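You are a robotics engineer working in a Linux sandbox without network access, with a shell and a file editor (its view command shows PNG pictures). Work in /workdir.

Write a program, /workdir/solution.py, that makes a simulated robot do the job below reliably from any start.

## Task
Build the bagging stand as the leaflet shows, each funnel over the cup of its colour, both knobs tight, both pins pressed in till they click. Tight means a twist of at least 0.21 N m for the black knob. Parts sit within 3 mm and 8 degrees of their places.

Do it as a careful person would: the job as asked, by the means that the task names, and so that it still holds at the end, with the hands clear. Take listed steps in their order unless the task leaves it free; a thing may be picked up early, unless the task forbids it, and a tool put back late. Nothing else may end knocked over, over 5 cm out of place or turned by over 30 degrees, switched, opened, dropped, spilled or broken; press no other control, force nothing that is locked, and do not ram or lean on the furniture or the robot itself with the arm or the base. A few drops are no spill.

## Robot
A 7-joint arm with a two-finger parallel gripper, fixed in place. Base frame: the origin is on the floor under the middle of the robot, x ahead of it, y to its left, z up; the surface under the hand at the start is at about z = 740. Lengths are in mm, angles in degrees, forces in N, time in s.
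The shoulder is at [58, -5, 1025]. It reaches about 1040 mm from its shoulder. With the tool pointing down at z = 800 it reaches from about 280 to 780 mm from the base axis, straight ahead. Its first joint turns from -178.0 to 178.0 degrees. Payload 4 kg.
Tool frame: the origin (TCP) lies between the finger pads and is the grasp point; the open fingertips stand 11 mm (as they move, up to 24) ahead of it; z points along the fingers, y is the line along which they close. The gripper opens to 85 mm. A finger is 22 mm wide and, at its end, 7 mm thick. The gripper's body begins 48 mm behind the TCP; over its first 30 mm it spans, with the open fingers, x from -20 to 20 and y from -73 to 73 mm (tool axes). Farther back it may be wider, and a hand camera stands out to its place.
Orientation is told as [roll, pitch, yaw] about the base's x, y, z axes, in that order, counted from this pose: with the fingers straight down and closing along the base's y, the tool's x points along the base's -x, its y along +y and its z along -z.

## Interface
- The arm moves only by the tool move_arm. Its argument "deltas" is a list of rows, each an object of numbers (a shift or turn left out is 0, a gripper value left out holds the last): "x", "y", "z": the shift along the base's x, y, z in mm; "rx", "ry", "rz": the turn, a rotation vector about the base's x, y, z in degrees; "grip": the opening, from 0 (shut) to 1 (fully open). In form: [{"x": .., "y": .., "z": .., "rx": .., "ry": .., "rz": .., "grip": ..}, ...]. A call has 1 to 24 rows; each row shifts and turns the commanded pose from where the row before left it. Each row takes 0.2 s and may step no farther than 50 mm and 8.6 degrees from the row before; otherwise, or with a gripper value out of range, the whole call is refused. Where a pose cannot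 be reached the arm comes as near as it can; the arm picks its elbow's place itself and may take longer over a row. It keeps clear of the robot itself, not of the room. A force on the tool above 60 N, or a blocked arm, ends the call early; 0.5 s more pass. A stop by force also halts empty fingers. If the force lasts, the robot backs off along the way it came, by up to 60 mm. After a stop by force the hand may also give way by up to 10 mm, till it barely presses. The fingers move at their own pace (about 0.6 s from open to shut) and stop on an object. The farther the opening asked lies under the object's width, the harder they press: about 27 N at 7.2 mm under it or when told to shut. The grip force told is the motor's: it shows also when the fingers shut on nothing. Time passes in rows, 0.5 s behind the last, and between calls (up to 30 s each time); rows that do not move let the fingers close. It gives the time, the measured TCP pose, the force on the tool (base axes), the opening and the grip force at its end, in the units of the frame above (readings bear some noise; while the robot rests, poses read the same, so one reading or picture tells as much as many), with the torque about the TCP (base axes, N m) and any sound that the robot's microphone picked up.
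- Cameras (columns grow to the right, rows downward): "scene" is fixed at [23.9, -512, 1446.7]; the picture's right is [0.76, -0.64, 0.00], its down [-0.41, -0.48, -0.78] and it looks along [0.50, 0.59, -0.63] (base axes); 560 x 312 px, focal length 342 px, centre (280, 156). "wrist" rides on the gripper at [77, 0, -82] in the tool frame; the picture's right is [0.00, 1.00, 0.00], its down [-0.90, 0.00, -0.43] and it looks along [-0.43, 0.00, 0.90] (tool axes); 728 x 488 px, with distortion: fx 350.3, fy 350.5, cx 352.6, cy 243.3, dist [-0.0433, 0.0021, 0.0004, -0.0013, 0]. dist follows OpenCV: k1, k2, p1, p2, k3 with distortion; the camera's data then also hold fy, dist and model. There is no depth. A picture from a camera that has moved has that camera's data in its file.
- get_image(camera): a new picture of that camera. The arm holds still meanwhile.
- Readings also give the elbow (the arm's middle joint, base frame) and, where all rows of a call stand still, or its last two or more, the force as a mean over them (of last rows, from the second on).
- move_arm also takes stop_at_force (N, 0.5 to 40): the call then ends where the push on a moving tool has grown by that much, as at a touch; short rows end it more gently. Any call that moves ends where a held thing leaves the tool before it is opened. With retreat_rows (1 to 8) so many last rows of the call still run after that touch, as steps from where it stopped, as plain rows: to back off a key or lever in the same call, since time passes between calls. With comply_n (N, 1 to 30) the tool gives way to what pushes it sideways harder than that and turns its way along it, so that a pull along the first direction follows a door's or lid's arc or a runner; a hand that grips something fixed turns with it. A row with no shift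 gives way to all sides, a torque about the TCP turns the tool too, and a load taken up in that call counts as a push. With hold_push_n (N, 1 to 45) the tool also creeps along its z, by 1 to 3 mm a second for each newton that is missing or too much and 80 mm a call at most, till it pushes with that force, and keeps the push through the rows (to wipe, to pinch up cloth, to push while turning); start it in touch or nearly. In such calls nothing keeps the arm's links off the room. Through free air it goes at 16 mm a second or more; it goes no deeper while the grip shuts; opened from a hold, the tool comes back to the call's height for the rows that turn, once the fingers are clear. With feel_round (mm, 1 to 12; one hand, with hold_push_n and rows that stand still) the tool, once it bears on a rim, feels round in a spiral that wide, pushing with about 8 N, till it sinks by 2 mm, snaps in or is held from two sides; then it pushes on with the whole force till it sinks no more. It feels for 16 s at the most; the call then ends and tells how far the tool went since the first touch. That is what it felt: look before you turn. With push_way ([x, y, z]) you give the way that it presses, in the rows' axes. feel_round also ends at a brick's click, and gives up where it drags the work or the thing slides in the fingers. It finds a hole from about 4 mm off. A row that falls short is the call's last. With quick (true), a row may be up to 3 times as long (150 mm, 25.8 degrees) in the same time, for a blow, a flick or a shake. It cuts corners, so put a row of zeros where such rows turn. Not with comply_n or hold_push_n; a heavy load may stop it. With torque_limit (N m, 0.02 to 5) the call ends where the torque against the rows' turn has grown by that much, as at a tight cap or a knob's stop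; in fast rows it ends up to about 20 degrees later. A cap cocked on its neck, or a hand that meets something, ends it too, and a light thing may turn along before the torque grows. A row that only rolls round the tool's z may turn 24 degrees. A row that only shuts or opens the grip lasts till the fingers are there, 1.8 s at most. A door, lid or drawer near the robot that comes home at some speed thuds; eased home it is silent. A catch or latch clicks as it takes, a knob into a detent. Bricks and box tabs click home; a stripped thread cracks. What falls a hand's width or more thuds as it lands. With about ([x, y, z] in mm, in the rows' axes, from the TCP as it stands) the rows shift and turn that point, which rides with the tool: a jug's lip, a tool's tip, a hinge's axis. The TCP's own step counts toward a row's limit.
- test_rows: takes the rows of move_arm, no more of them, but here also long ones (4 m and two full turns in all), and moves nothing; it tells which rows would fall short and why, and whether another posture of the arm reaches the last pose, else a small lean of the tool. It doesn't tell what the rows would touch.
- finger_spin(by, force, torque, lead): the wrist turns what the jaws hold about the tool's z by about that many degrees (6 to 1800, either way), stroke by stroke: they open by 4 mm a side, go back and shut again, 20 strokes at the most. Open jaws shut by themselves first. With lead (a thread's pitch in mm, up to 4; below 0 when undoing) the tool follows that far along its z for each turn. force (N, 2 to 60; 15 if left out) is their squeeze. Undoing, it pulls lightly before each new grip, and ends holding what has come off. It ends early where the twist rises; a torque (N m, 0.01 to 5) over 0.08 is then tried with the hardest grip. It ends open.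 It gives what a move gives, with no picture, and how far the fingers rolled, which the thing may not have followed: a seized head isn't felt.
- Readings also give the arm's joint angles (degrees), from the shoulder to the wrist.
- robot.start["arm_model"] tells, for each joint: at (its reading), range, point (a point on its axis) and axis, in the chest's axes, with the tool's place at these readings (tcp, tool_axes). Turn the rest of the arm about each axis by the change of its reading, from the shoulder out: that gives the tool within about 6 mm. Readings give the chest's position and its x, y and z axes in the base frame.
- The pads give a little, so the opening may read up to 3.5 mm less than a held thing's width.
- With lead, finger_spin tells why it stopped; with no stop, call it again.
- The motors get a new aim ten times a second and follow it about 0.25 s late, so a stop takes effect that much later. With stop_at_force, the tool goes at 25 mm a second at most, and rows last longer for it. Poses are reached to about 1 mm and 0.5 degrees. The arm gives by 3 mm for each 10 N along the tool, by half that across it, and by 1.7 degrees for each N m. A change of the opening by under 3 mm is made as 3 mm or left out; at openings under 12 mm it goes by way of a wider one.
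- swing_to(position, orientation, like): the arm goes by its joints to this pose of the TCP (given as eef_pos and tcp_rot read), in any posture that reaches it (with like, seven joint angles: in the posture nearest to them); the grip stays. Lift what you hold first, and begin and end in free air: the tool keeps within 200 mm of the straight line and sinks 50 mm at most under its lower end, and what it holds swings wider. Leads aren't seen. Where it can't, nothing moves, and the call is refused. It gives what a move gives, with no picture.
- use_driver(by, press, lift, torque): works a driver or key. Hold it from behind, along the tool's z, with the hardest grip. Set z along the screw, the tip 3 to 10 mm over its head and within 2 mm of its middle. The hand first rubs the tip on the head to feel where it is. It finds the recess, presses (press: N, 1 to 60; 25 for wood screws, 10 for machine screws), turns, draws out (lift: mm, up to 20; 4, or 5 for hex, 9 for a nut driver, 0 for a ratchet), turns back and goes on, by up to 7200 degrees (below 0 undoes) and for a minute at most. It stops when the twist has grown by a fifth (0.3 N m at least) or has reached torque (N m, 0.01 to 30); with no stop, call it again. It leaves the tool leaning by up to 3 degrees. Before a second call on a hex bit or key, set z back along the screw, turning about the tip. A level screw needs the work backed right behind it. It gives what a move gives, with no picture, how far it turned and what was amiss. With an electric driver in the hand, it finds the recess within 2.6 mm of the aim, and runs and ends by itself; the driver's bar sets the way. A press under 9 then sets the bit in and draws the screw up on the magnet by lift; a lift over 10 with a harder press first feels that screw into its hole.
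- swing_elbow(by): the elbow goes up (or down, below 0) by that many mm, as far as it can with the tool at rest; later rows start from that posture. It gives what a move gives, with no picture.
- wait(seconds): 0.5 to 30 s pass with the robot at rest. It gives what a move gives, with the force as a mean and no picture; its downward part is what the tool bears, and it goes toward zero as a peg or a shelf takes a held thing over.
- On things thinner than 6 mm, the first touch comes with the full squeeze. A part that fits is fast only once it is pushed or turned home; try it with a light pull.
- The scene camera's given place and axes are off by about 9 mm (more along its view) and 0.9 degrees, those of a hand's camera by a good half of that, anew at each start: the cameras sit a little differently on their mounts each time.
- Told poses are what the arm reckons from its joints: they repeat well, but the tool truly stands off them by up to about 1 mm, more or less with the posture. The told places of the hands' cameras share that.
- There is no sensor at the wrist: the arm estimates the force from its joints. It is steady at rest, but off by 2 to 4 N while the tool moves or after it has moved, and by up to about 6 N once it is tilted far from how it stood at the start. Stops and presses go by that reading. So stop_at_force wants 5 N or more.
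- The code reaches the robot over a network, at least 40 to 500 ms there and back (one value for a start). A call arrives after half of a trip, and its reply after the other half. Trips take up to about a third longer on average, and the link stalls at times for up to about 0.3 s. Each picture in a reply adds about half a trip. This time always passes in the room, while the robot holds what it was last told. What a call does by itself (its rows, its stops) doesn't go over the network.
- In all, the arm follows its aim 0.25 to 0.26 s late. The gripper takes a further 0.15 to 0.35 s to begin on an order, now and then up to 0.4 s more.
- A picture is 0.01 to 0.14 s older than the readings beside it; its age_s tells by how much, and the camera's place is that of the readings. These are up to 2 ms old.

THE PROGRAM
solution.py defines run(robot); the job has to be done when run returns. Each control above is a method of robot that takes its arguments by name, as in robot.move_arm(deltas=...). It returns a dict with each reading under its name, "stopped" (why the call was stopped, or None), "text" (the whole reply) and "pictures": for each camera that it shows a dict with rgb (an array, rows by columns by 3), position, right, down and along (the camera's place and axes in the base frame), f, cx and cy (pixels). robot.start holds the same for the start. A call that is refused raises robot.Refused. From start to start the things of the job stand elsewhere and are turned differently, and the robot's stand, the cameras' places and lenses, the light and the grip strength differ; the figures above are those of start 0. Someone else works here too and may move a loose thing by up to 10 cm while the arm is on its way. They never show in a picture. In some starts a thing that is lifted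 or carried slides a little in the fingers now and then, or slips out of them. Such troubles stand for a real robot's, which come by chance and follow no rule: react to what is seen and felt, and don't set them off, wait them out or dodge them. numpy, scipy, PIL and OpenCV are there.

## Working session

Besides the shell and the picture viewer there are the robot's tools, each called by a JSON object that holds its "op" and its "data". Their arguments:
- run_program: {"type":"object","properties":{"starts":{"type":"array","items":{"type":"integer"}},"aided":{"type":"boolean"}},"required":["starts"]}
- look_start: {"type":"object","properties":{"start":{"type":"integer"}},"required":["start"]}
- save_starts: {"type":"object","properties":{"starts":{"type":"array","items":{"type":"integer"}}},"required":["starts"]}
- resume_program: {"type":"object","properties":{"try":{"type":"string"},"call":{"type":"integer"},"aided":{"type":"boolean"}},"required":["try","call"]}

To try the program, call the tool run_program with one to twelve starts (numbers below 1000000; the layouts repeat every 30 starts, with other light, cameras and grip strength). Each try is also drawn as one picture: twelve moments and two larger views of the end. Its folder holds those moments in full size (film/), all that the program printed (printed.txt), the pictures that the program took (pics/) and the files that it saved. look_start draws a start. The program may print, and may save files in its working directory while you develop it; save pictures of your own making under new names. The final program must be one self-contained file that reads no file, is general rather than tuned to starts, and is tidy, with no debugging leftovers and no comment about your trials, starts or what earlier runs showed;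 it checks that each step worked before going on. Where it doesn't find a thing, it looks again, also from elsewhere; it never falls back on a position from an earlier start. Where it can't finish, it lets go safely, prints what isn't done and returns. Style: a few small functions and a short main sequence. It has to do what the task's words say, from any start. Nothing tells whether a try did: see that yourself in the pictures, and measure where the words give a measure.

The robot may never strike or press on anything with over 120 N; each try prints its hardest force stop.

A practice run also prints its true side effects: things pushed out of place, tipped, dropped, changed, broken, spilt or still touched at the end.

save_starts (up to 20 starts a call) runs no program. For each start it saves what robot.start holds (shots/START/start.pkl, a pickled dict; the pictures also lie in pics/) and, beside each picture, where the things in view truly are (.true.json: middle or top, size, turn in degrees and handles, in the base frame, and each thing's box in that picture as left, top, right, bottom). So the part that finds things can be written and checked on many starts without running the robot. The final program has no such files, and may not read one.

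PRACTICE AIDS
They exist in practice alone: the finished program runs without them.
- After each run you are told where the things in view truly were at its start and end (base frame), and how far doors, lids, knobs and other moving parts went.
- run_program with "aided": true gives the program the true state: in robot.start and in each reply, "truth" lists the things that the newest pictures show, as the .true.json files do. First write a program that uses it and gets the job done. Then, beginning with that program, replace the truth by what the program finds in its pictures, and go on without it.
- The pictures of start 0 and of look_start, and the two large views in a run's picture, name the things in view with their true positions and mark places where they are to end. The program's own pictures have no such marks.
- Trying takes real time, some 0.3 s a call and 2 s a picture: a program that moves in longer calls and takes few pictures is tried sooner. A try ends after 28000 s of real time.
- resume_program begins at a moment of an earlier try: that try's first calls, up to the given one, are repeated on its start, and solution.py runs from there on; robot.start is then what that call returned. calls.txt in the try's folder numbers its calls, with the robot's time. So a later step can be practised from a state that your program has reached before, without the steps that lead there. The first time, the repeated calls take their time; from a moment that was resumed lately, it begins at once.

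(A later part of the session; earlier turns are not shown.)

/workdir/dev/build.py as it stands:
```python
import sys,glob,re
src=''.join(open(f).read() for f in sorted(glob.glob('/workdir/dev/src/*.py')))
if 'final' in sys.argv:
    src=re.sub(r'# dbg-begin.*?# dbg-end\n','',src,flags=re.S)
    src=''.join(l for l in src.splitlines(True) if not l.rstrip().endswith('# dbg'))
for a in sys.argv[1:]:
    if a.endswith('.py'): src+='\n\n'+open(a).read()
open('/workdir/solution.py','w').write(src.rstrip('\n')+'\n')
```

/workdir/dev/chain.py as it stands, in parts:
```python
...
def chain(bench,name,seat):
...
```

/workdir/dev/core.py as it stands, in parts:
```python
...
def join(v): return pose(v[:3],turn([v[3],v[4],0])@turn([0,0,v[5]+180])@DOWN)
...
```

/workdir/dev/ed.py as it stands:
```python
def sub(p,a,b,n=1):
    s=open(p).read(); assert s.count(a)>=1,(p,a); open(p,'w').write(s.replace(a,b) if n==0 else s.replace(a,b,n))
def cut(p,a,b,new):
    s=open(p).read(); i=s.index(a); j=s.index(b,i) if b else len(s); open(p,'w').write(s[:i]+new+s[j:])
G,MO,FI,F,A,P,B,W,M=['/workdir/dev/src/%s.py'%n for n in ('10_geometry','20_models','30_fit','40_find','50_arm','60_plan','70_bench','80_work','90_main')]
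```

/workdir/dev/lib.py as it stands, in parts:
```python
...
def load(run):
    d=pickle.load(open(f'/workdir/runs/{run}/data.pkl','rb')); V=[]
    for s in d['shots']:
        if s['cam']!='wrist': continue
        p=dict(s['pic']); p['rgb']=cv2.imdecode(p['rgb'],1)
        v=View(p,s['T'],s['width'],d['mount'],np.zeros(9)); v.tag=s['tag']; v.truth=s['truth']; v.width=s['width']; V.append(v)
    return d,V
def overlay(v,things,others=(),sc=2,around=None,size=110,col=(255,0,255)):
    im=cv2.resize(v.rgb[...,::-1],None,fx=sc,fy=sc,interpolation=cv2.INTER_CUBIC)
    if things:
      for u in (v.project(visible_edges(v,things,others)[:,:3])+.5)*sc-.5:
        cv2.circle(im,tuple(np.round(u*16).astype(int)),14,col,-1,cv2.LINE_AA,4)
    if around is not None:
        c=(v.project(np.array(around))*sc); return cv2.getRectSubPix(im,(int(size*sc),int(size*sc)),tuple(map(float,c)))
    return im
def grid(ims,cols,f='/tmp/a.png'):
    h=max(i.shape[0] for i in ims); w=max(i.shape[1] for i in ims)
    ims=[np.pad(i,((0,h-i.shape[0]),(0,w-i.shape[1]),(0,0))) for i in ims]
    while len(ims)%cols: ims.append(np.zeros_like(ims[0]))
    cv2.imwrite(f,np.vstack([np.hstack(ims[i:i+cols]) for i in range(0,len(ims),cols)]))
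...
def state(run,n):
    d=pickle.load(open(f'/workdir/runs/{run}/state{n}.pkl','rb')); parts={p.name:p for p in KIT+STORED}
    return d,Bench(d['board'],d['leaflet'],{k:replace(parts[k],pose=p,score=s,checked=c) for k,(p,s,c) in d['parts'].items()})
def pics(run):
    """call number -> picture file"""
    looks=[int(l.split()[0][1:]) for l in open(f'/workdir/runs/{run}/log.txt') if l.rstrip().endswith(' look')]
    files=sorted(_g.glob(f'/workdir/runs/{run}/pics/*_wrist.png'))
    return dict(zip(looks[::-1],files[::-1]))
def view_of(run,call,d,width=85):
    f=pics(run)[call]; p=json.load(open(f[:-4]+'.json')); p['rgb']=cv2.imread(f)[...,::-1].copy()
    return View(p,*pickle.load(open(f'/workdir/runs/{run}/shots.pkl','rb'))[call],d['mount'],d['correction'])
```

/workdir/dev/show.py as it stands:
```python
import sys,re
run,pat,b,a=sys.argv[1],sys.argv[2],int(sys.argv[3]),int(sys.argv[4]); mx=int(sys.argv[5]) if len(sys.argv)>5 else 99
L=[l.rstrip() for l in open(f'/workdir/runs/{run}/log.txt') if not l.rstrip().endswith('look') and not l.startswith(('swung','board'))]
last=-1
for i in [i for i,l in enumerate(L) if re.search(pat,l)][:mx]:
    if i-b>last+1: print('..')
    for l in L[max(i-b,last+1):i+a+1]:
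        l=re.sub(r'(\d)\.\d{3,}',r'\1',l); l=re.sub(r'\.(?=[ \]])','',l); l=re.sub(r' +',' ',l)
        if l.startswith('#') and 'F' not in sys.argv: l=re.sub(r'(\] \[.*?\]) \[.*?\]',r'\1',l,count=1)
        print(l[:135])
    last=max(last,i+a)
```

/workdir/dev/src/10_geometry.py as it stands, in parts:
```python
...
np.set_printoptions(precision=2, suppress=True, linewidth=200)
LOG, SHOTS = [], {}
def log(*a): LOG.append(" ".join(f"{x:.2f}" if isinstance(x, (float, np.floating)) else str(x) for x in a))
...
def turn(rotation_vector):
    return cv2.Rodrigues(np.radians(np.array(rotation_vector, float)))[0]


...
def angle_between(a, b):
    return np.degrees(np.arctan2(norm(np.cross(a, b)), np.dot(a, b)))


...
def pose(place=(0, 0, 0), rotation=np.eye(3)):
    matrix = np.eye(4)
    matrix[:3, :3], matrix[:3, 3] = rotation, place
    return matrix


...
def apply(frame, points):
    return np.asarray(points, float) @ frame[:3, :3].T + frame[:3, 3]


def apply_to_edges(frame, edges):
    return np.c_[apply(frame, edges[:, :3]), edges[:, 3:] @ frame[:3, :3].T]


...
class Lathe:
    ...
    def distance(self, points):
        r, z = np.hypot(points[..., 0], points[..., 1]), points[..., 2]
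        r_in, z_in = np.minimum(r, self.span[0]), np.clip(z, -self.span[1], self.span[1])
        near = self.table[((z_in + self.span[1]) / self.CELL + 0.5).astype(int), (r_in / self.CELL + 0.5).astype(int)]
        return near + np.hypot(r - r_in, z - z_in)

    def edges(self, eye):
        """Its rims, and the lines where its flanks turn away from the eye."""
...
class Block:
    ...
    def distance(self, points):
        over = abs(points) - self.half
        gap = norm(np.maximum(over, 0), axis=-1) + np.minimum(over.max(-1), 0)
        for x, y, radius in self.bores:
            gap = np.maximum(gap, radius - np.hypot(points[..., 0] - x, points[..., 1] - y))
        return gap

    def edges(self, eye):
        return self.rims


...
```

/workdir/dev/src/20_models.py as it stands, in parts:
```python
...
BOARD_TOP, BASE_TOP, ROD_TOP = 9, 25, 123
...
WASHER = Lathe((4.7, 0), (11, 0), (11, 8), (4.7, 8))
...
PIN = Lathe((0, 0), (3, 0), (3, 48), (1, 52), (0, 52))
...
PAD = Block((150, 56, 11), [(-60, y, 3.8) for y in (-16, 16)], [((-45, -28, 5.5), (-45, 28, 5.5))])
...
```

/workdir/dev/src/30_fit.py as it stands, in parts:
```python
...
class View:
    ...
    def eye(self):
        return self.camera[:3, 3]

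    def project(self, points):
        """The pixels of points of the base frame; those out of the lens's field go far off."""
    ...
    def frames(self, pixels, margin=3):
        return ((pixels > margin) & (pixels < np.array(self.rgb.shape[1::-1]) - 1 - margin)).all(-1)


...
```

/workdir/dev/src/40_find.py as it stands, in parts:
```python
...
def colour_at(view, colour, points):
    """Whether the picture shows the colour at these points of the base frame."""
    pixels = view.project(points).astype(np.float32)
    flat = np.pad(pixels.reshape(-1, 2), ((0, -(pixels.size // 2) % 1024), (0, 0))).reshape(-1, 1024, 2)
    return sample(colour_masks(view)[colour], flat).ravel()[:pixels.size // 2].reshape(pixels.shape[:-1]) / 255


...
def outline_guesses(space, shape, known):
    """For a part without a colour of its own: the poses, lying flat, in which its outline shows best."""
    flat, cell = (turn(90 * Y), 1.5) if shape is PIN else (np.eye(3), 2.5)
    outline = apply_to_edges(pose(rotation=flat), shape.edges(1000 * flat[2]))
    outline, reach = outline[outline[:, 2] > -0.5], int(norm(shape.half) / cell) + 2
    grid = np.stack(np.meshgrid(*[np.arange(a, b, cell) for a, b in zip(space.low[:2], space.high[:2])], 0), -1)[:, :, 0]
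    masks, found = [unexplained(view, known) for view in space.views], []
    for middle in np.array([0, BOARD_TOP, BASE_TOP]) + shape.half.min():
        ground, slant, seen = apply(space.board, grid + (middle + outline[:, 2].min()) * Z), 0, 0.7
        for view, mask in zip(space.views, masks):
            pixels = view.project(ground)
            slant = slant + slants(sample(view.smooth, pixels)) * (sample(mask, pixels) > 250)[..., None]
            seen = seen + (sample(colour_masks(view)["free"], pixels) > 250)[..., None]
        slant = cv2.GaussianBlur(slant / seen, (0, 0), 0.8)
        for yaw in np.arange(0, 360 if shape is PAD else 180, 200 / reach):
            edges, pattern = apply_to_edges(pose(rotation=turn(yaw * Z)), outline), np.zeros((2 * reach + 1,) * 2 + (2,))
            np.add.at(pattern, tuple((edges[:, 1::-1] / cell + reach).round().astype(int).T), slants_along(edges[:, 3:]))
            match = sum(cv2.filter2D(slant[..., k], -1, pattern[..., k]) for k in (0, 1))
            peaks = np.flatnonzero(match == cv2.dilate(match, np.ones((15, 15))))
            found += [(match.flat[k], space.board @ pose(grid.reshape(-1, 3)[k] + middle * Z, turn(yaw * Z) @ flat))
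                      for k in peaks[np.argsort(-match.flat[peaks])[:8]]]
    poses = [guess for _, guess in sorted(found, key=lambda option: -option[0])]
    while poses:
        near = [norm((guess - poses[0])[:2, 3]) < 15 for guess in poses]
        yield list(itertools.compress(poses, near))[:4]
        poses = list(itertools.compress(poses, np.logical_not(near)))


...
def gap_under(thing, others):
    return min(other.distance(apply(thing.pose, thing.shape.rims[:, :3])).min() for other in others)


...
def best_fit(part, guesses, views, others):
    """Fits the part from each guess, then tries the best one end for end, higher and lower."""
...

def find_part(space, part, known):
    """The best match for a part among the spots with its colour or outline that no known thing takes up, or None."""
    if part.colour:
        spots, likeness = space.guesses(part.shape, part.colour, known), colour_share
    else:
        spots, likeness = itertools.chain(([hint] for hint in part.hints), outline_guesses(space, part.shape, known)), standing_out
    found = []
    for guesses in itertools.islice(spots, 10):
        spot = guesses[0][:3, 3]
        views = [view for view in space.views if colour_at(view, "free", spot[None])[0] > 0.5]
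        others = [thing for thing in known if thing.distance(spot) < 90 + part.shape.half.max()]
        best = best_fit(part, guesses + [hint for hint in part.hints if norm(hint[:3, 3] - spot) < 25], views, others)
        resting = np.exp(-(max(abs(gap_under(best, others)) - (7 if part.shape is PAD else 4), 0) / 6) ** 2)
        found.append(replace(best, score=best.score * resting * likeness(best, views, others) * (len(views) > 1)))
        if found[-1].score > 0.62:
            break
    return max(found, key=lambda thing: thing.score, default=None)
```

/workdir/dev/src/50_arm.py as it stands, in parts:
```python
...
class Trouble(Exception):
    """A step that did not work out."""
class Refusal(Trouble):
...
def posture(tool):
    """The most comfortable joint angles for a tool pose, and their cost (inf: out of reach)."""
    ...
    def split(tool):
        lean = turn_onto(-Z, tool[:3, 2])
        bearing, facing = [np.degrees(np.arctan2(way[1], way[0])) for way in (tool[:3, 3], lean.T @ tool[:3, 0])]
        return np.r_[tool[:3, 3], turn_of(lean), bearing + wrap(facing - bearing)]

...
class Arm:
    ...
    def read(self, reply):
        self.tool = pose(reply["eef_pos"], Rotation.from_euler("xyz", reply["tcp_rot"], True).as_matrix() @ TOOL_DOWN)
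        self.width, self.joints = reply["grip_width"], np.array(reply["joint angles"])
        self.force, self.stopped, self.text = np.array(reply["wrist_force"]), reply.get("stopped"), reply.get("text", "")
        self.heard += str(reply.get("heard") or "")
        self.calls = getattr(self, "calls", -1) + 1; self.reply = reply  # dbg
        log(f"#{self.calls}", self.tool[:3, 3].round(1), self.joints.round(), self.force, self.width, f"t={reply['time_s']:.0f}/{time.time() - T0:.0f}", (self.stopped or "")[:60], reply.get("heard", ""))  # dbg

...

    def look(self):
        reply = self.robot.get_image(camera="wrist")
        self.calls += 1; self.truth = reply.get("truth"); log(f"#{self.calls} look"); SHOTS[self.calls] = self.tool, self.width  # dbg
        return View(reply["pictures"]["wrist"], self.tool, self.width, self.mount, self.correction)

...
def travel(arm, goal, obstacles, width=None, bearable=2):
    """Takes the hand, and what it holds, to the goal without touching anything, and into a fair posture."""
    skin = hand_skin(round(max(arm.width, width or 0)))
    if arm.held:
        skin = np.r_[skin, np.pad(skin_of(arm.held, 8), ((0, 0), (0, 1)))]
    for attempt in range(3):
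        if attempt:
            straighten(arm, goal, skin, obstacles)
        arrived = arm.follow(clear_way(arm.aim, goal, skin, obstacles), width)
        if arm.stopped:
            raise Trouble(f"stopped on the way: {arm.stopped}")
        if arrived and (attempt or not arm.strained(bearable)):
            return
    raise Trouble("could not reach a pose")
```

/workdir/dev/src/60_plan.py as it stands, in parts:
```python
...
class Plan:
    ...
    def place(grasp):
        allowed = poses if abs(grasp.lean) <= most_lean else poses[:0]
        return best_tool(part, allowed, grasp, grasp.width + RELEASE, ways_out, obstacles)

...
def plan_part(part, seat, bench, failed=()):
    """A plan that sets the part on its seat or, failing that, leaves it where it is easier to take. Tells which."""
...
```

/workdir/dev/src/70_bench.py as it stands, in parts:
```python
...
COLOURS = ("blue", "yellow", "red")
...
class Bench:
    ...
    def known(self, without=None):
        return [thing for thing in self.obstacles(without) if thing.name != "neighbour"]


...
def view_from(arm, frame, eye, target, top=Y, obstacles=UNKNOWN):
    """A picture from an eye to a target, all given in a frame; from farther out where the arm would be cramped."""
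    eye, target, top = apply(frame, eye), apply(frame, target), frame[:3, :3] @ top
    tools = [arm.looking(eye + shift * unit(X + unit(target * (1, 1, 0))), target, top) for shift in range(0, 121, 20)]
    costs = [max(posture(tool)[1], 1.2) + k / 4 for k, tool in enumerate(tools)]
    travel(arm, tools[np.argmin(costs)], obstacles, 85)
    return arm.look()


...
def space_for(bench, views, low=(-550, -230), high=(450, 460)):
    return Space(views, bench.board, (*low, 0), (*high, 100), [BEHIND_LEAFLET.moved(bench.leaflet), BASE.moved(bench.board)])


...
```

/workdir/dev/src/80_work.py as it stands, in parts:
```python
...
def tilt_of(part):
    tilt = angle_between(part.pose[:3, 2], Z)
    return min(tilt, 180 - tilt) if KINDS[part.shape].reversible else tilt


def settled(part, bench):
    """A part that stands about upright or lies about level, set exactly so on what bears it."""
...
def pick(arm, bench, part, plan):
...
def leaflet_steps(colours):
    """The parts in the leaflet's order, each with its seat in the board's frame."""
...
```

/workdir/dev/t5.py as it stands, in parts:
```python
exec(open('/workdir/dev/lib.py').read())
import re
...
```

```bash
cd /workdir; python - <<'E'
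exec(open('/workdir/dev/ed.py').read())
sub(B,'''    travel(arm, tools[np.argmin(costs)], obstacles, 85)''','''    if np.isinf(costs).all():
        raise Trouble("the camera cannot be brought there")
    travel(arm, tools[np.argmin(costs)], obstacles, 85)''')
E
python dev/show.py 027_start138 "TROUBLE could not" 9 2 1;  python dev/show.py 027_start138 "straighten \[  50" 7 0; echo; python dev/show.py 027_start134 "straighten \[  41" 5 1; echo; python dev/show.py 027_start130 "straighten" 4 1;  python dev/show.py 027_start122 "straighten" 4 1
```

```text
..
#374 [315.1 361.9 830 ] [ 95 34 36 139 -4 -20 -10] 72.00 t=681/1322
#375 [335.3 374.8 797.6] [ 88 41 31 136 -2 -24 -12] 72.00 t=684/1324
#376 [335.2 375.3 798 ] [ 88 41 31 136 -2 -24 -12] 55.60 t=686/1333
#377 [335.2 375 823.1] [ 90 36 33 136 -2 -19 -10] 55.60 t=687/1337
#378 [238.8 487.1 897.5] [ 51 67 -82 92 -92 -107 175] 55.60 t=695/1350
#379 [239 486.8 903.4] [ 51 72 -90 92 -87 -115 176] 55.60 t=696/1351
#380 [239.1 486.8 903.6] [ 51 72 -90 92 -87 -115 176] 55.60 t=697/1353
#381 [240.2 485.5 907.6] [ 50 73 -92 92 -87 -117 176] 55.60 t=698/1354
#382 [240.2 485.5 907.9] [ 50 72 -91 92 -87 -117 176] 55.60 t=699/1355
TROUBLE could not reach a pose
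#383 [239.3 484.6 917.9] [ 50 72 -92 92 -87 -117 175] 55.60 t=699/1357
#384 [239.3 484.6 917.7] [ 50 72 -92 92 -87 -117 175] 55.60 t=700/1358
..
#382 [240.2 485.5 907.9] [ 50 72 -91 92 -87 -117 176] 55.60 t=699/1355
TROUBLE could not reach a pose
#383 [239.3 484.6 917.9] [ 50 72 -92 92 -87 -117 175] 55.60 t=699/1357
#384 [239.3 484.6 917.7] [ 50 72 -92 92 -87 -117 175] 55.60 t=700/1358
#385 [239.4 482.6 926.8] [ 50 70 -92 92 -88 -117 176] 55.60 t=701/1359
#386 [239.3 482.8 926.8] [ 50 70 -92 92 -88 -117 176] 55.60 t=702/1360
#387 [238.4 482.7 928.9] [ 50 70 -92 91 -88 -118 176] 55.60 t=703/1361
straighten [ 50 70 -92 91 -88 -118 176] [96 42 7 66 29 84 68] 56 28.01

..
#246 [385 355.8 789.1] [ 82 53 5 122 -82 -51 6] 46.40 t=590/1100
#247 [384.7 355.9 789.3] [ 82 53 5 122 -82 -51 6] 29.30 t=592/1109
#248 [384.8 355 814.1] [ 82 49 5 123 -85 -50 10] 29.30 t=594/1118
#249 [318.1 413.9 864 ] [ 44 62 -69 102 -95 -99 175] 29.30 t=600/1130
#250 [318.6 412.5 876.6] [ 41 68 -80 102 -90 -110 175] 29.30 t=601/1133
straighten [ 41 68 -80 102 -90 -110 175] [86 31 7 93 35 65 67] 40 25.02
#251 [ 280.9 535.9 1270.8] [ 51 24 -64 99 -74 -87 161] 29.30 t=605/1139

#0 [ 459.7 -2.6 1082.4] [127 -43 79 88 43 100 136] 85.10 t=0/0
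#1 [ 459.8 -2.4 1119.8] [128 -41 78 81 42 105 138] 85.10 t=1/1
#2 [ 461.1 -1.1 1141.1] [134 -53 55 84 58 117 175] 85.10 t=4/3
straighten [134 -53 55 84 58 117 175] [-0 -5 0 90 0 70 0] 0 45
#3 [ 350.5 -19.8 1269 ] [ 65 -30 27 88 28 93 89] 85.10 t=9/7
..
#209 [313.3 413.6 834.6] [ 17 41 -28 130 50 -23 3] 28.90 t=403/666
#210 [260.9 408 881 ] [ 66 26 -21 125 -101 -38 86] 85.10 t=409/671
#212 [301.8 407.3 882.4] [ 28 31 -46 114 -129 -34 127] 85.10 t=411/673
#213 [301.4 406.6 921.3] [ 23 28 -52 111 -135 -40 133] 85.10 t=412/674
straighten [ 23 28 -52 111 -135 -40 133] [ 61 19 0 112 5 31 -11] 0 45.00
#214 [324.9 558.6 994.7] [ 43 24 -25 110 -67 -4 63] 85.10 t=417/678
..
#438 [345.4 220.9 871 ] [ 30 16 2 131 148 -24 -68] 24.90 t=832/1661
#439 [344.8 220.3 911.6] [ 34 10 7 127 156 -32 -75] 24.90 t=834/1662
#440 [265.5 253.4 987 ] [ 108 90 160 131 121 -112 -109] 85.10 t=841/1666
#441 [265.1 253.2 986.9] [ 108 90 160 132 121 -112 -108] 85.10 t=842/1667
straighten [ 108 90 160 132 121 -112 -108] [ 82 -1 0 131 46 50 -75] 0 45
#442 [433.5 211.5 938.5] [103 55 108 133 100 -54 -98] 85.10 t=845/1669
..
#255 [804.8 273.9 796.4] [ 15 66 -30 62 75 42 120] 30.10 t=488/921
#256 [567.3 298.2 920.3] [ 38 34 -14 112 97 44 -80] 30.10 t=494/930
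#257 [483.3 305.9 815.7] [ 47 50 -19 124 114 65 -165] 30.10 t=496/934
#258 [481.6 307.3 935.1] [ 46 31 -21 123 98 57 -144] 30.10 t=498/937
straighten [ 46 31 -21 123 98 57 -144] [ 61 29 0 123 -83 -46 34] 8 45.00
#259 [420.1 298 919.6] [ 48 24 -18 122 75 44 -121] 30.10 t=500/940
..
#269 [485.1 304.6 832 ] [ 60 45 0 125 -68 -50 12] 37.30 t=522/991
plan left knob True 0.38 46 leans 0.00 0.00
#270 [501.2 305.9 838.7] [ 10 52 -47 83 -140 -63 145] 46.40 t=525/994
#271 [500.5 306.8 939.3] [ 9 45 -51 75 -146 -75 150] 46.40 t=526/995
straighten [ 9 45 -51 75 -146 -75 150] [35 36 0 76 0 68 -5] 0 45.00
#272 [693.1 364.6 988.7] [ 16 44 -39 75 -117 -46 119] 46.40 t=529/997
```

```bash
cd /workdir; python - <<'E'
exec(open('/workdir/dev/ed.py').read())
sub(A,'''    def look(self):''','''    def flips_for(self, goal):
        """Whether the wrist has to bend over to its other side for the goal, which rows do badly."""
        best, _ = posture(goal)
        return best is not None and best[5] * self.joints[5] < 0 and abs(best[5] - self.joints[5]) > 50

    def look(self):''')
sub(A,'''        if attempt:
            straighten''','''        if attempt or arm.flips_for(goal):
            straighten''')
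E
echo 'dict()' > options.txt; python dev/build.py; time python dev/mock.py 027_start134 027_start138 027_start130 021_start37 | cut -c1-600
```

```text
027_start134 rows 824 swings 62 61 s ['0 0 45.00', '0 0 45.00', '6 0 45.00', '0 0 45.00', '0 0 45.00', '0 0 45.00', '0 0 45.00', '8 0 45.00', '.] 0 0 45', '.] 0 0 45', '.] 0 0 45', '.] 8 0 45', '8 0 45.00', '0 0 45.00', '0 0 45.00', '0 0 45.00', '.] 0 0 45', '.] 0 0 45', '.] 0 0 45', '.] 0 0 45', '.] 8 0 45', '.] 0 0 45', '.] 0 0 45']
027_start138 rows 1037 swings 84 74 s ['.] 0 0 45', '.] 0 0 45', '.] 0 0 45', '.] 0 0 45', '0 0 45.00', '0 0 45.00', '0 0 45.00', '0 0 45.00', '0 0 45.00', '0 0 45.00', '0 0 45.00', '8 0 45.00', '8 0 45.00', '8 0 45.00', '0 0 45.00', '.] 0 0 45', '.] 0 0 45', '0 0 45.00', '0 0 45.00', '.] 0 0 45', '.] 8 0 45', '0 0 45.00', '6 0 45.00', '0 0 45.00', '0 0 45.00', '.] 0 0 45', '0 0 45.00', '8 0 45.00', '0 0 45.00', '0 0 45.00', '0 0 45.00', '0 0 45.00', '0 0 45.00', '.] 0 0 45', '6 0 45.00', '.] 8 0 45', '0 0 45.00']
027_start130 rows 995 swings 71 83 s ['.] 0 0 45', '0 0 45.00', '0 0 45.00', '8 0 45.00', '0 0 45.00', '8 0 45.00', '0 0 45.00', '0 0 45.00', '0 0 45.00', '0 0 45.00', '0 0 45.00', '0 0 45.00', '0 0 45.00', '6 0 32.03', '0 0 45.00', '0 0 45.00', '0 0 45.00', '8 0 45.00', '0 0 45.00', '8 0 45.00', '0 0 45.00', '0 0 45.00', '0 0 45.00', '0 0 45.00', '0 0 45.00', '.] 0 0 45', '.] 8 0 45', '.] 0 0 45', '0 0 45.00']
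021_start37 rows 706 swings 46 22 s ['0 0 45.00', '0 0 45.00', '0 0 45.00', '.] 0 0 45', '0 0 45.00', '6 0 45.00', '0 0 45.00', '8 0 45.00', '0 0 45.00', '0 0 45.00', '0 0 45.00', '0 0 45.00', '0 0 45.00', '.] 0 0 45', '0 0 45.00', '.] 8 0 45', '0 0 45.00', '8 0 45.00', '8 0 45.00', '.] 8 0 45', '0 0 45.00', '.] 8 0 45']
real	3m59.766s
user	3m59.607s
sys	0m0.311s
```

{"op": "run_program", "data": {"starts": [151,154,166,170], "aided": true}}

```text
start 151: the program ran to its end; ended at 1417 s after 762 calls; force stops 0; side effects: none; picture: runs/029_start151/film.png
truly, at the start (base frame, mm): funnel bridge middle [410.0, 30.0, 765.0], turned -90.0 degrees; blue catch cup middle [540.0, 235.0, 777.0], turned -90.0 degrees; blue stand funnel middle [707.0, 380.0, 770.0], turned -32.0 degrees; yellow catch cup middle [630.0, 235.0, 777.0], turned -90.0 degrees; yellow stand funnel middle [484.0, 375.0, 779.0], turned -51.0 degrees; red catch cup middle [385.0, 249.0, 775.0], turned -23.0 degrees; red stand funnel middle [361.0, 373.0, 779.0], turned -74.0 degrees; spacer tube middle [795.0, -203.0, 775.0], turned -17.0 degrees; thick washer middle [675.0, -341.0, 749.0], turned -65.0 degrees; spacer tube middle [855.0, -230.0, 775.0], turned 146.0 degrees; thick washer middle [745.0, -225.0, 744.0], turned -64.0 degrees; bag pad middle [400.0, -230.0, 762.0], turned -90.0 degrees; brass keeper bar middle [585.0, -352.0, 752.0], turned -8.0 degrees; black knob middle [584.0, -247.0, 758.0], turned -44.0 degrees; black knob middle [528.0, -354.0, 752.0], turned -134.0 degrees; bag pin middle [640.0, -258.0, 777.0], turned -90.0 degrees
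truly, at the end (base frame, mm): funnel bridge middle [608.0, 30.0, 839.0], turned -90.0 degrees; blue catch cup middle [607.0, 103.0, 779.0], turned -58.0 degrees; blue stand funnel middle [707.0, 380.0, 770.0], turned -32.0 degrees; yellow catch cup middle [608.0, 31.0, 779.0], turned -115.0 degrees; yellow stand funnel middle [484.0, 375.0, 779.0], turned -51.0 degrees; red catch cup middle [608.0, -42.0, 779.0], turned -126.0 degrees; red stand funnel middle [361.0, 373.0, 779.0], turned -74.0 degrees; spacer tube middle [607.0, 154.0, 800.0], turned 171.0 degrees; thick washer middle [764.0, -324.0, 751.0], turned -140.0 degrees; spacer tube middle [608.0, -94.0, 800.0], turned -38.0 degrees; thick washer middle [608.0, 154.0, 847.0], turned -66.0 degrees; bag pad middle [400.0, -230.0, 762.0], turned -90.0 degrees; brass keeper bar middle [585.0, -352.0, 752.0], turned -8.0 degrees; black knob middle [584.0, -247.0, 758.0], turned -44.0 degrees; black knob middle [528.0, -354.0, 752.0], turned -134.0 degrees
the right washer is not where it was; trying again
the right washer was not found; trying again
the right washer was not found; trying again
the right washer was not found; trying again
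the right washer was not found; trying again
the right washer was not found; trying again
the right washer was not found; trying again
the right washer was not found; trying again
the right washer was not found; trying again
the right washer was not found; trying again
Stopped: the right washer could not be fitted. Not fitted: right washer, left knob, right knob, blue funnel, yellow funnel, red funnel, far pin, near pin, pad, keeper.

start 154: the program ran to its end; ended at 1166 s after 619 calls; force stops 0; side effects: none; picture: runs/029_start154/film.png
truly, at the start (base frame, mm): funnel bridge middle [233.0, 346.0, 765.0], turned -45.0 degrees; blue catch cup middle [40.0, 485.0, 775.0], turned 88.0 degrees; blue stand funnel middle [207.0, 826.0, 761.0], turned 82.0 degrees; yellow catch cup middle [259.0, 734.0, 766.0], turned -94.0 degrees; yellow stand funnel middle [-22.0, 697.0, 761.0], turned 37.0 degrees; red catch cup middle [-30.0, 559.0, 775.0], turned 125.0 degrees; red stand funnel middle [106.0, 696.0, 780.0], turned -77.0 degrees; spacer tube middle [532.0, 409.0, 784.0], turned 133.0 degrees; thick washer middle [542.0, 290.0, 753.0], turned -69.0 degrees; spacer tube middle [650.0, 367.0, 775.0], turned -153.0 degrees; thick washer middle [592.0, 385.0, 744.0], turned 7.0 degrees; bag pad middle [410.0, 156.0, 762.0], turned -45.0 degrees; brass keeper bar middle [585.0, 223.0, 755.0], turned 59.0 degrees; black knob middle [680.0, 284.0, 752.0], turned -160.0 degrees; black knob middle [576.0, 148.0, 752.0], turned -169.0 degrees; bag pin middle [600.0, 305.0, 777.0], turned -45.0 degrees
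truly, at the end (base frame, mm): funnel bridge middle [372.0, 487.0, 839.0], turned -45.0 degrees; blue catch cup middle [322.0, 538.0, 779.0], turned 104.0 degrees; blue stand funnel middle [322.0, 538.0, 853.0], turned 75.0 degrees; yellow catch cup middle [373.0, 486.0, 779.0], turned -110.0 degrees; yellow stand funnel middle [373.0, 486.0, 853.0], turned 163.0 degrees; red catch cup middle [424.0, 436.0, 779.0], turned 123.0 degrees; red stand funnel middle [424.0, 437.0, 853.0], turned -88.0 degrees; spacer tube middle [460.0, 400.0, 800.0], turned 138.0 degrees; thick washer middle [285.0, 575.0, 847.0], turned 2.0 degrees; spacer tube middle [285.0, 575.0, 800.0], turned -114.0 degrees; bag pad middle [312.0, 426.0, 770.0], turned -45.0 degrees; brass keeper bar middle [270.0, 469.0, 782.0], turned 136.0 degrees; black knob middle [285.0, 574.0, 860.0], turned -119.0 degrees; black knob middle [460.0, 399.0, 860.0], turned 61.0 degrees; bag pin middle [281.0, 480.0, 779.0], turned -15.0 degrees; bag pin middle [258.0, 457.0, 779.0], turned 15.0 degrees
The stand is built.

start 166: the program ran to its end; ended at 1152 s after 549 calls; force stops 0; side effects: none; picture: runs/029_start166/film.png
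truly, at the start (base frame, mm): funnel bridge middle [410.0, 130.0, 765.0], turned -90.0 degrees; blue catch cup middle [540.0, 335.0, 777.0], turned -90.0 degrees; blue stand funnel middle [625.0, 338.0, 781.0], turned -51.0 degrees; yellow catch cup middle [699.0, 484.0, 766.0], turned 2.0 degrees; yellow stand funnel middle [457.0, 389.0, 779.0], turned 97.0 degrees; red catch cup middle [502.0, 549.0, 761.0], turned -174.0 degrees; red stand funnel middle [364.0, 425.0, 779.0], turned -70.0 degrees; spacer tube middle [619.0, -37.0, 784.0], turned -108.0 degrees; thick washer middle [612.0, -110.0, 753.0], turned -68.0 degrees; spacer tube middle [848.0, -99.0, 775.0], turned 64.0 degrees; thick washer middle [684.0, -168.0, 744.0], turned 174.0 degrees; bag pad middle [400.0, -130.0, 762.0], turned -90.0 degrees; brass keeper bar middle [469.0, -143.0, 755.0], turned 37.0 degrees; black knob middle [617.0, -248.0, 753.0], turned 147.0 degrees; black knob middle [509.0, -248.0, 753.0], turned -32.0 degrees; bag pin middle [640.0, -158.0, 777.0], turned -90.0 degrees
truly, at the end (base frame, mm): funnel bridge middle [609.0, 130.0, 839.0], turned -90.0 degrees; blue catch cup middle [609.0, 202.0, 779.0], turned -61.0 degrees; blue stand funnel middle [609.0, 202.0, 853.0], turned -55.0 degrees; yellow catch cup middle [608.0, 130.0, 779.0], turned -16.0 degrees; yellow stand funnel middle [608.0, 130.0, 853.0], turned 101.0 degrees; red catch cup middle [608.0, 57.0, 779.0], turned 101.0 degrees; red stand funnel middle [608.0, 57.0, 853.0], turned -80.0 degrees; spacer tube middle [609.0, 254.0, 800.0], turned -26.0 degrees; spacer tube middle [608.0, 6.0, 800.0], turned 39.0 degrees; thick washer middle [609.0, 254.0, 847.0], turned -160.0 degrees; bag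 pad middle [522.0, 131.0, 770.0], turned -90.0 degrees; brass keeper bar middle [522.0, 191.0, 782.0], turned 90.0 degrees; black knob middle [608.0, 254.0, 860.0], turned 134.0 degrees; black knob middle [608.0, 6.0, 860.0], turned -140.0 degrees; bag pin middle [538.0, 190.0, 779.0], turned -60.0 degrees; bag pin middle [506.0, 190.0, 779.0], turned -30.0 degrees
stopped on the way: stopped in row 4: the held thing left the tool; the commanded pose is now the measured one; trying again
the bridge is not where it was; trying again
stopped on the way: stopped in row 9: the held thing left the tool; the commanded pose is now the measured one; trying again
The stand is built.

start 170: the program ran to its end; ended at 1149 s after 513 calls; force stops 0; side effects: none; picture: runs/029_start170/film.png
truly, at the start (base frame, mm): funnel bridge middle [360.0, 330.0, 765.0], turned -90.0 degrees; blue catch cup middle [490.0, 535.0, 777.0], turned -90.0 degrees; blue stand funnel middle [666.0, 638.0, 761.0], turned -98.0 degrees; yellow catch cup middle [580.0, 535.0, 777.0], turned -90.0 degrees; yellow stand funnel middle [416.0, 682.0, 779.0], turned -172.0 degrees; red catch cup middle [327.0, 549.0, 775.0], turned 32.0 degrees; red stand funnel middle [334.0, 651.0, 779.0], turned -89.0 degrees; spacer tube middle [660.0, 88.0, 749.0], turned -97.0 degrees; thick washer middle [624.0, 231.0, 750.0], turned 21.0 degrees; spacer tube middle [772.0, 14.0, 775.0], turned -122.0 degrees; thick washer middle [558.0, 28.0, 753.0], turned -62.0 degrees; bag pad middle [350.0, 70.0, 762.0], turned -90.0 degrees; brass keeper bar middle [484.0, -46.0, 753.0], turned -131.0 degrees; black knob middle [683.0, 56.0, 749.0], turned 0.0 degrees; black knob middle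 [417.0, 0.0, 758.0], turned 175.0 degrees; bag pin middle [590.0, 42.0, 777.0], turned -90.0 degrees
truly, at the end (base frame, mm): funnel bridge middle [559.0, 331.0, 839.0], turned -90.0 degrees; blue catch cup middle [559.0, 403.0, 779.0], turned -82.0 degrees; blue stand funnel middle [559.0, 404.0, 853.0], turned -70.0 degrees; yellow catch cup middle [559.0, 332.0, 779.0], turned -100.0 degrees; yellow stand funnel middle [559.0, 331.0, 853.0], turned 169.0 degrees; red catch cup middle [559.0, 259.0, 779.0], turned 31.0 degrees; red stand funnel middle [560.0, 259.0, 853.0], turned -117.0 degrees; spacer tube middle [559.0, 455.0, 800.0], turned -173.0 degrees; bag pad middle [472.0, 332.0, 770.0], turned -90.0 degrees; brass keeper bar middle [473.0, 392.0, 782.0], turned -90.0 degrees; black knob middle [559.0, 455.0, 860.0], turned 8.0 degrees; bag pin middle [489.0, 392.0, 779.0], turned -75.0 degrees; bag pin middle [457.0, 392.0, 779.0], turned -43.0 degrees; bagging stand work board middle [460.0, 331.0, 755.0], turned -90.0 degrees; stand base middle [517.0, 331.0, 806.0], turned -90.0 degrees; bagging stand leaflet middle [793.0, 341.0, 873.0], turned -86.0 degrees
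The stand is built.
```

```bash
cd /workdir
grep -E "^stroke|finger_spin|fingers rolled|time_s" runs/029_start154/log.txt | sed -E 's/eef_pos.*finger_force[^|]*\|//; s/joint angles.*chest axes[^|]*\|//' | cut -c1-420; for s in 166 170; do grep -E "^stroke False|time_s" runs/029_start$s/log.txt | sed -E 's/eef_pos.*finger_force[^|]*\|//; s/joint angles.*chest axes[^|]*\|//' | cut -c1-320; done; grep -il crack runs/029*/log.txt; grep -E "^confirm right washer|^search|^inspected|washer" runs/029_start151/log.txt | cut -c1-150 | head -24; tail -3 runs/029_start151/log.txt
```

```text
stroke True [0.02, -0.18, 0.21]
stroke False [0.09, -0.15, 0.06]
time_s: 481.9|fingers rolled: 40.0|strokes: 1
stroke True [-0.33, 0.07, 0.22]
stroke False [0.14, 0.01, 0.05]
time_s: 509.9|fingers rolled: 40.0|strokes: 1
stroke True [0.21, -0.13, 0.05]
stroke True [-0.1, -0.22, 0.06]
stroke True [0.04, 0.14, -0.1]
stroke True [-0.18, 0.25, 0.21]
stroke False [-0.27, 0.09, -0.25]
time_s: 592.2|fingers rolled: 1.0|strokes: 2|stopped: the twist at the wrist rose to the torque asked for
stroke False [0.04, -0.08, 0.14]
time_s: 669.8|fingers rolled: 40.0|strokes: 1
stroke True [0.03, -0.06, 0.01]
stroke True [-0.16, -0.15, 0.14]
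stroke False [-0.14, -0.26, -0.06]
time_s: 714.0|fingers rolled: 40.0|strokes: 1
stroke True [-0.23, -0.1, 0.13]
stroke True [0.02, -0.03, 0.12]
stroke True [0.16, 0.26, 0.05]
stroke True [0.05, -0.04, 0.17]
stroke False [0.12, -0.02, -0.02]
time_s: 794.0|fingers rolled: 1.0|strokes: 2|stopped: the twist at the wrist rose to the torque asked for
stroke False [0.08, -0.02, -0.19]
time_s: 749.5|fingers rolled: 2.0|strokes: 2|stopped: the twist at the wrist rose to the torque asked for
stroke False [-0.04, 0.05, -0.27]
time_s: 940.7|fingers rolled: 1.0|strokes: 2|stopped: the twist at the wrist rose to the torque asked for
stroke False [-0.28, 0.03, -0.44]
time_s: 683.3|fingers rolled: 0.0|strokes: 2|stopped: the twist at the wrist rose to the torque asked for
stroke False [-0.08, 0.04, -0.07]
time_s: 786.7|fingers rolled: 40.0|strokes: 1
stroke False [-0.47, 0.34, -0.4]
time_s: 858.1|fingers rolled: 1.0|strokes: 2|stopped: the twist at the wrist rose to the torque asked for
left washer 0.67 [254.33 233.83   5.7 ] 1.30
right washer 0.47 [370.11 164.42   9.75] 37.36
plan left washer True 2.25 38 leans 12.00 12.00
confirm left washer 0.81 [ 0.35 -1.16 -0.03] 0.00 | truth [0.7 0.4 0.7] tilt 0
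seated? left washer 0.59 [-0.03  0.07  0.01] 0.13 | truth [ 0.9 -0.1  0.5] tilt 0
inspected 0.57 [370.77 165.12  10.61] 33.92 | truth [ 0.3 -0.2 -1.1] tilt 34
plan right washer False 4.26 38 leans 3.16 35.00
confirm right washer 0.14 [ 3.38 -1.13 -0.02] 0.51 | truth [85.9 17.9  0.9] tilt 90
TROUBLE the right washer is not where it was
search right washer None 0.30 [480.48 221.44  15.61]
search right washer 0 0.32 [352.79 253.92  11.25]
search right washer 45 0.30 [352.24 253.64  12.11]
TROUBLE the right washer was not found
search right washer None 0.25 [455.87 169.19  17.51]
search right washer 0 0.32 [ 294.69 -140.71   28.15]
search right washer 45 0.38 [354.13 254.58  10.08]
inspected
search right washer None 0.21 [480.56 221.78  18.08]
search right washer 0 0.26 [349.5  249.94  13.1 ]
search right washer 45 0.35 [352.6  253.33  12.9 ]
TROUBLE the right washer was not found
search right washer None 0.21 [484.87 221.53  15.67]
search right washer 0 0.19 [350.21 251.12  16.2 ]
search right washer 45 0.25 [352.47 254.05  10.84]
TROUBLE the right washer was not found
#761 [ 568.3  435.4 1058.8] [ 72.  42.  50.  59. -15.  67. -35.] [-0.3 -1.7  0.5] 84.90 t=1416/1499  
#762 [ 567.2  435.  1137.6] [ 68.  42.  51.  44. -16.  81. -34.] [-1.  -0.2 -1.3] 84.90 t=1417/1500  
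```

View /workdir/runs/029_start154/film.png

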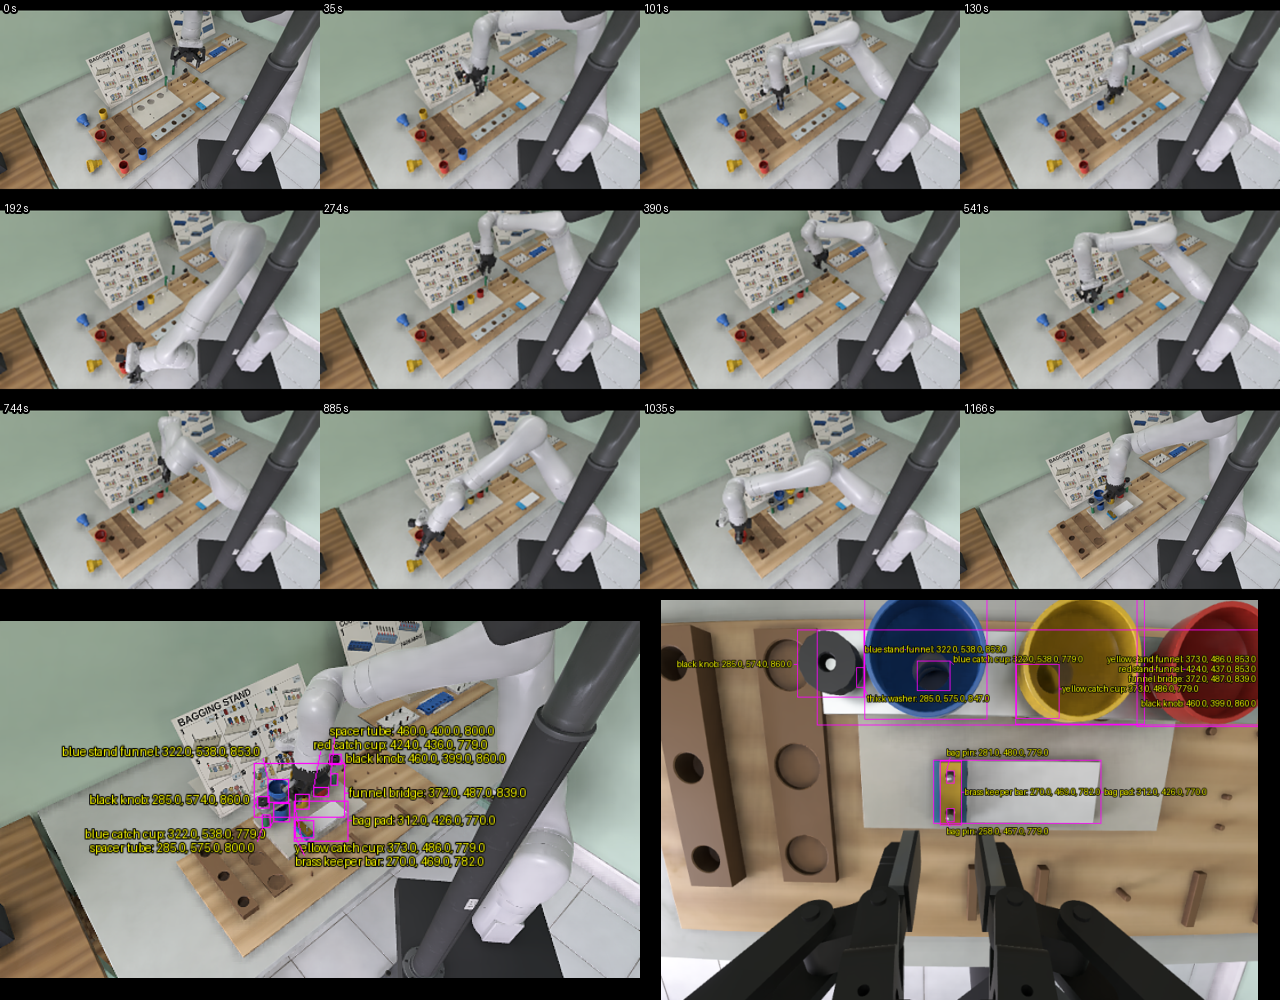

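```bash
cd /workdir; cat > /tmp/t.py <<'E'
exec(open('/workdir/dev/lib.py').read())
run='029_start151'; d,bench=state(run,7); P=pics(run); S=pickle.load(open(f'runs/{run}/shots.pkl','rb'))
spot=np.array([764,-324,751.]); ims=[]
L=open(f'runs/{run}/log.txt').read().split('\n'); i0=[i for i,l in enumerate(L) if l.startswith('confirm right washer')][0]
calls=[int(l.split()[0][1:]) for l in L[i0:] if l.endswith(' look')]
print(calls[:60])
for c in calls[:62]:
    v=view_of(run,c,d); u=v.project(spot)
    if v.frames(u,20) and (len(ims)<8 or norm(v.eye-spot)<260):
        im=overlay(v,[],sc=3,around=spot,size=70); cv2.putText(im,f'{c} {norm(v.eye-spot):.0f}',(3,14),0,.5,(255,0,255)); ims.append(im)
grid(ims[:12],6)
E
python /tmp/t.py
```

```text
[161, 163, 165, 167, 169, 171, 173, 175, 177, 179, 181, 183, 185, 187, 189, 191, 193, 195, 197, 199, 201, 203, 205, 207, 209, 212, 214, 216, 218, 220, 222, 224, 226, 233, 235, 237, 239, 241, 243, 245, 247, 249, 251, 253, 255, 257, 259, 261, 263, 265, 267, 269, 271, 273, 275, 277, 279, 281, 283, 285]
```

View /tmp/a.png

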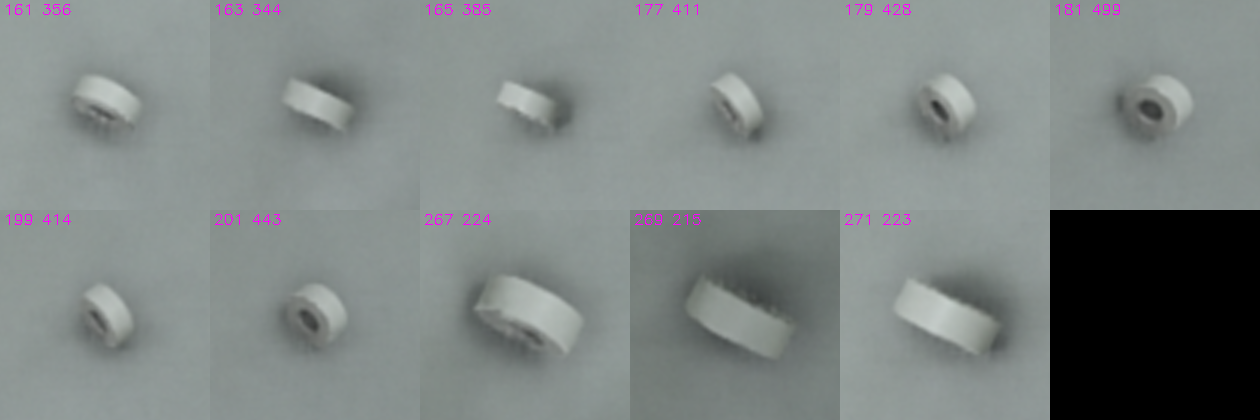

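```bash
cd /workdir; cat > /tmp/e.py <<'E'
exec(open('/workdir/dev/ed.py').read())
sub(F,'''    """For a part without a colour of its own: the poses, lying flat, in which its outline shows best."""
    flat, cell = (turn(90 * Y), 1.5) if shape is PIN else (np.eye(3), 2.5)
    outline = apply_to_edges(pose(rotation=flat), shape.edges(1000 * flat[2]))
    outline, reach = outline[outline[:, 2] > -0.5], int(norm(shape.half) / cell) + 2
''','''    """For a part that its colour does not give away: the poses, with its axis level or flat, where its outline shows."""
    flat, cell = (turn(90 * Y), 1.5) if isinstance(shape, Lathe) else (np.eye(3), 2.5)
    outline = apply_to_edges(pose(rotation=flat), shape.edges(1000 * flat[2]))
    middles = np.array([0, BOARD_TOP, BASE_TOP]) - outline[:, 2].min()
    outline, reach = outline[outline[:, 2] > -0.5], int(norm(shape.half) / cell) + 2
''')
sub(F,'''    for middle in np.array([0, BOARD_TOP, BASE_TOP]) + shape.half.min():
        ground, slant, seen = apply(space.board, grid + (middle + outline[:, 2].min()) * Z), 0, 0.7''','''    for middle in middles:
        ground, slant, seen = apply(space.board, grid + (middle + np.percentile(outline[:, 2], 30)) * Z), 0, 0.7''')
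cut(F,'def find_part(',None,'''def best_spot(space, part, known, spots, likeness):
    """The best fit of a part among the first few spots, or None."""
    found = []
    for guesses in itertools.islice(spots, 10):
        spot = guesses[0][:3, 3]
        views = [view for view in space.views if colour_at(view, "free", spot[None])[0] > 0.5]
        others = [thing for thing in known if thing.distance(spot) < 90 + part.shape.half.max()]
        best = best_fit(part, guesses + [hint for hint in part.hints if norm(hint[:3, 3] - spot) < 25], views, others)
        resting = np.exp(-(max(abs(gap_under(best, others)) - (7 if part.shape is PAD else 4), 0) / 6) ** 2)
        found.append(replace(best, score=best.score * resting * likeness(best, views, others) * (len(views) > 1)))
        log("   spot", found[-1].score, best.score, apply(inv(space.board), best.place), tilt_of(best)) if VERBOSE else 0  # dbg
        if found[-1].score > 0.62:
            break
    return max(found, key=lambda thing: thing.score, default=None)


def find_part(space, part, known):
    """The best match for a part among the spots with its colour or outline that no known thing takes up, or None."""
    found = part.colour and best_spot(space, part, known, space.guesses(part.shape, part.colour, known), colour_share)
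    if not part.colour or part.shape is WASHER and not (found and found.score > 0.42):
        spots = itertools.chain(([hint] for hint in part.hints), outline_guesses(space, part.shape, known))
        options = [found, best_spot(space, part, known, spots, standing_out)]
        found = max(filter(None, options), key=lambda thing: thing.score, default=None)
    return found
''')
sub(G,'LOG, SHOTS = [], {}','LOG, SHOTS, VERBOSE = [], {}, False')
E
python /tmp/e.py; cat > /tmp/t.py <<'E'
exec(open('/workdir/dev/lib.py').read())
VERBOSE=True
run='029_start151'; d,bench=state(run,7); part=bench.parts.pop('right washer'); part=replace(part,hints=())
print(apply(inv(bench.board),[764,-324,751]))
for calls,mid,mar in (([161,163,165],(370,165),175),(range(167,188,2),None,0),(range(189,210,2),None,0),([267,269,271],(354,254),60)):
    V=[view_of(run,c,d) for c in calls]; t=time.time(); LOG.clear()
    sp=space_for(bench,V) if mid is None else space_for(bench,V,np.array(mid)-mar,np.array(mid)+mar)
    f=find_part(sp,part,bench.known()); print('\n'.join(l for l in LOG if float(l.split()[1])>.27)); print('->',f.score,apply(inv(bench.board),f.place),tilt_of(f),time.time()-t)
bench.parts[part.name]=p=settled(f,bench); seat=dict((a.name,b) for a,b in leaflet_steps(COLOURS))[part.name]
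t=time.time(); plan,direct=plan_part(p,bench.board@seat,bench); print(direct,plan.cost,plan.grasp.lean,angle_between(plan.pick[:3,2],-Z),angle_between(plan.place[:3,2],-Z),tilt_of(replace(p,pose=plan.goal)),time.time()-t)
E
python /tmp/t.py
```

```text
[353.9  254.35  11.49]
   spot 0.72 0.72 [355.04 254.67  10.99] 87.11
-> 0.7196024284165782 [355.04 254.67  10.99] 87.11347575545918 2.374364137649536
   spot 0.32 0.49 [352.79 253.92  11.25] 36.63
   spot 0.43 0.45 [451.08 162.89  11.47] 75.85
   spot 0.32 0.35 [450.65 220.44  17.41] 66.02
   spot 0.55 0.55 [356.12 255.37  10.34] 80.20
   spot 0.56 0.56 [-95.62 213.65  25.74] 68.27
   spot 0.44 0.44 [ 54.18 213.81  14.9 ] 89.99
   spot 0.28 0.64 [-158.21  226.41   37.16] 71.27
   spot 0.53 0.54 [-180.49  212.04   20.3 ] 73.11
   spot 0.51 0.68 [180.38 218.25  17.5 ] 70.48
-> 0.5600391363827912 [-95.62 213.65  25.74] 68.2738376765383 9.810393333435059
   spot 0.30 0.52 [352.24 253.64  12.11] 36.69
   spot 0.28 0.40 [353.27 254.56   7.73] 26.47
   spot 0.32 0.42 [450.4  220.    18.48] 55.37
   spot 0.43 0.45 [451.91 163.01  11.73] 70.69
   spot 0.54 0.54 [356.38 255.91  11.61] 71.74
   spot 0.28 0.37 [450.53 192.22  18.38] 55.37
   spot 0.36 0.53 [-98.24 216.03  20.82] 64.61
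   spot 0.54 0.54 [ 35.49 221.31  34.02] 65.95
   spot 0.64 0.67 [-183.19  212.08   19.2 ] 72.75
-> 0.6352776554586411 [-183.19  212.08   19.2 ] 72.7538586115463 10.448086738586426
   spot 0.70 0.70 [353.89 253.63  11.18] 86.02
-> 0.6953363994773879 [353.89 253.63  11.18] 86.02021427255046 0.5662343502044678
False 5.99004470017527 -45 41.020350827204304 45.00363960165389 0.003698159121701841 9.129547357559204
```

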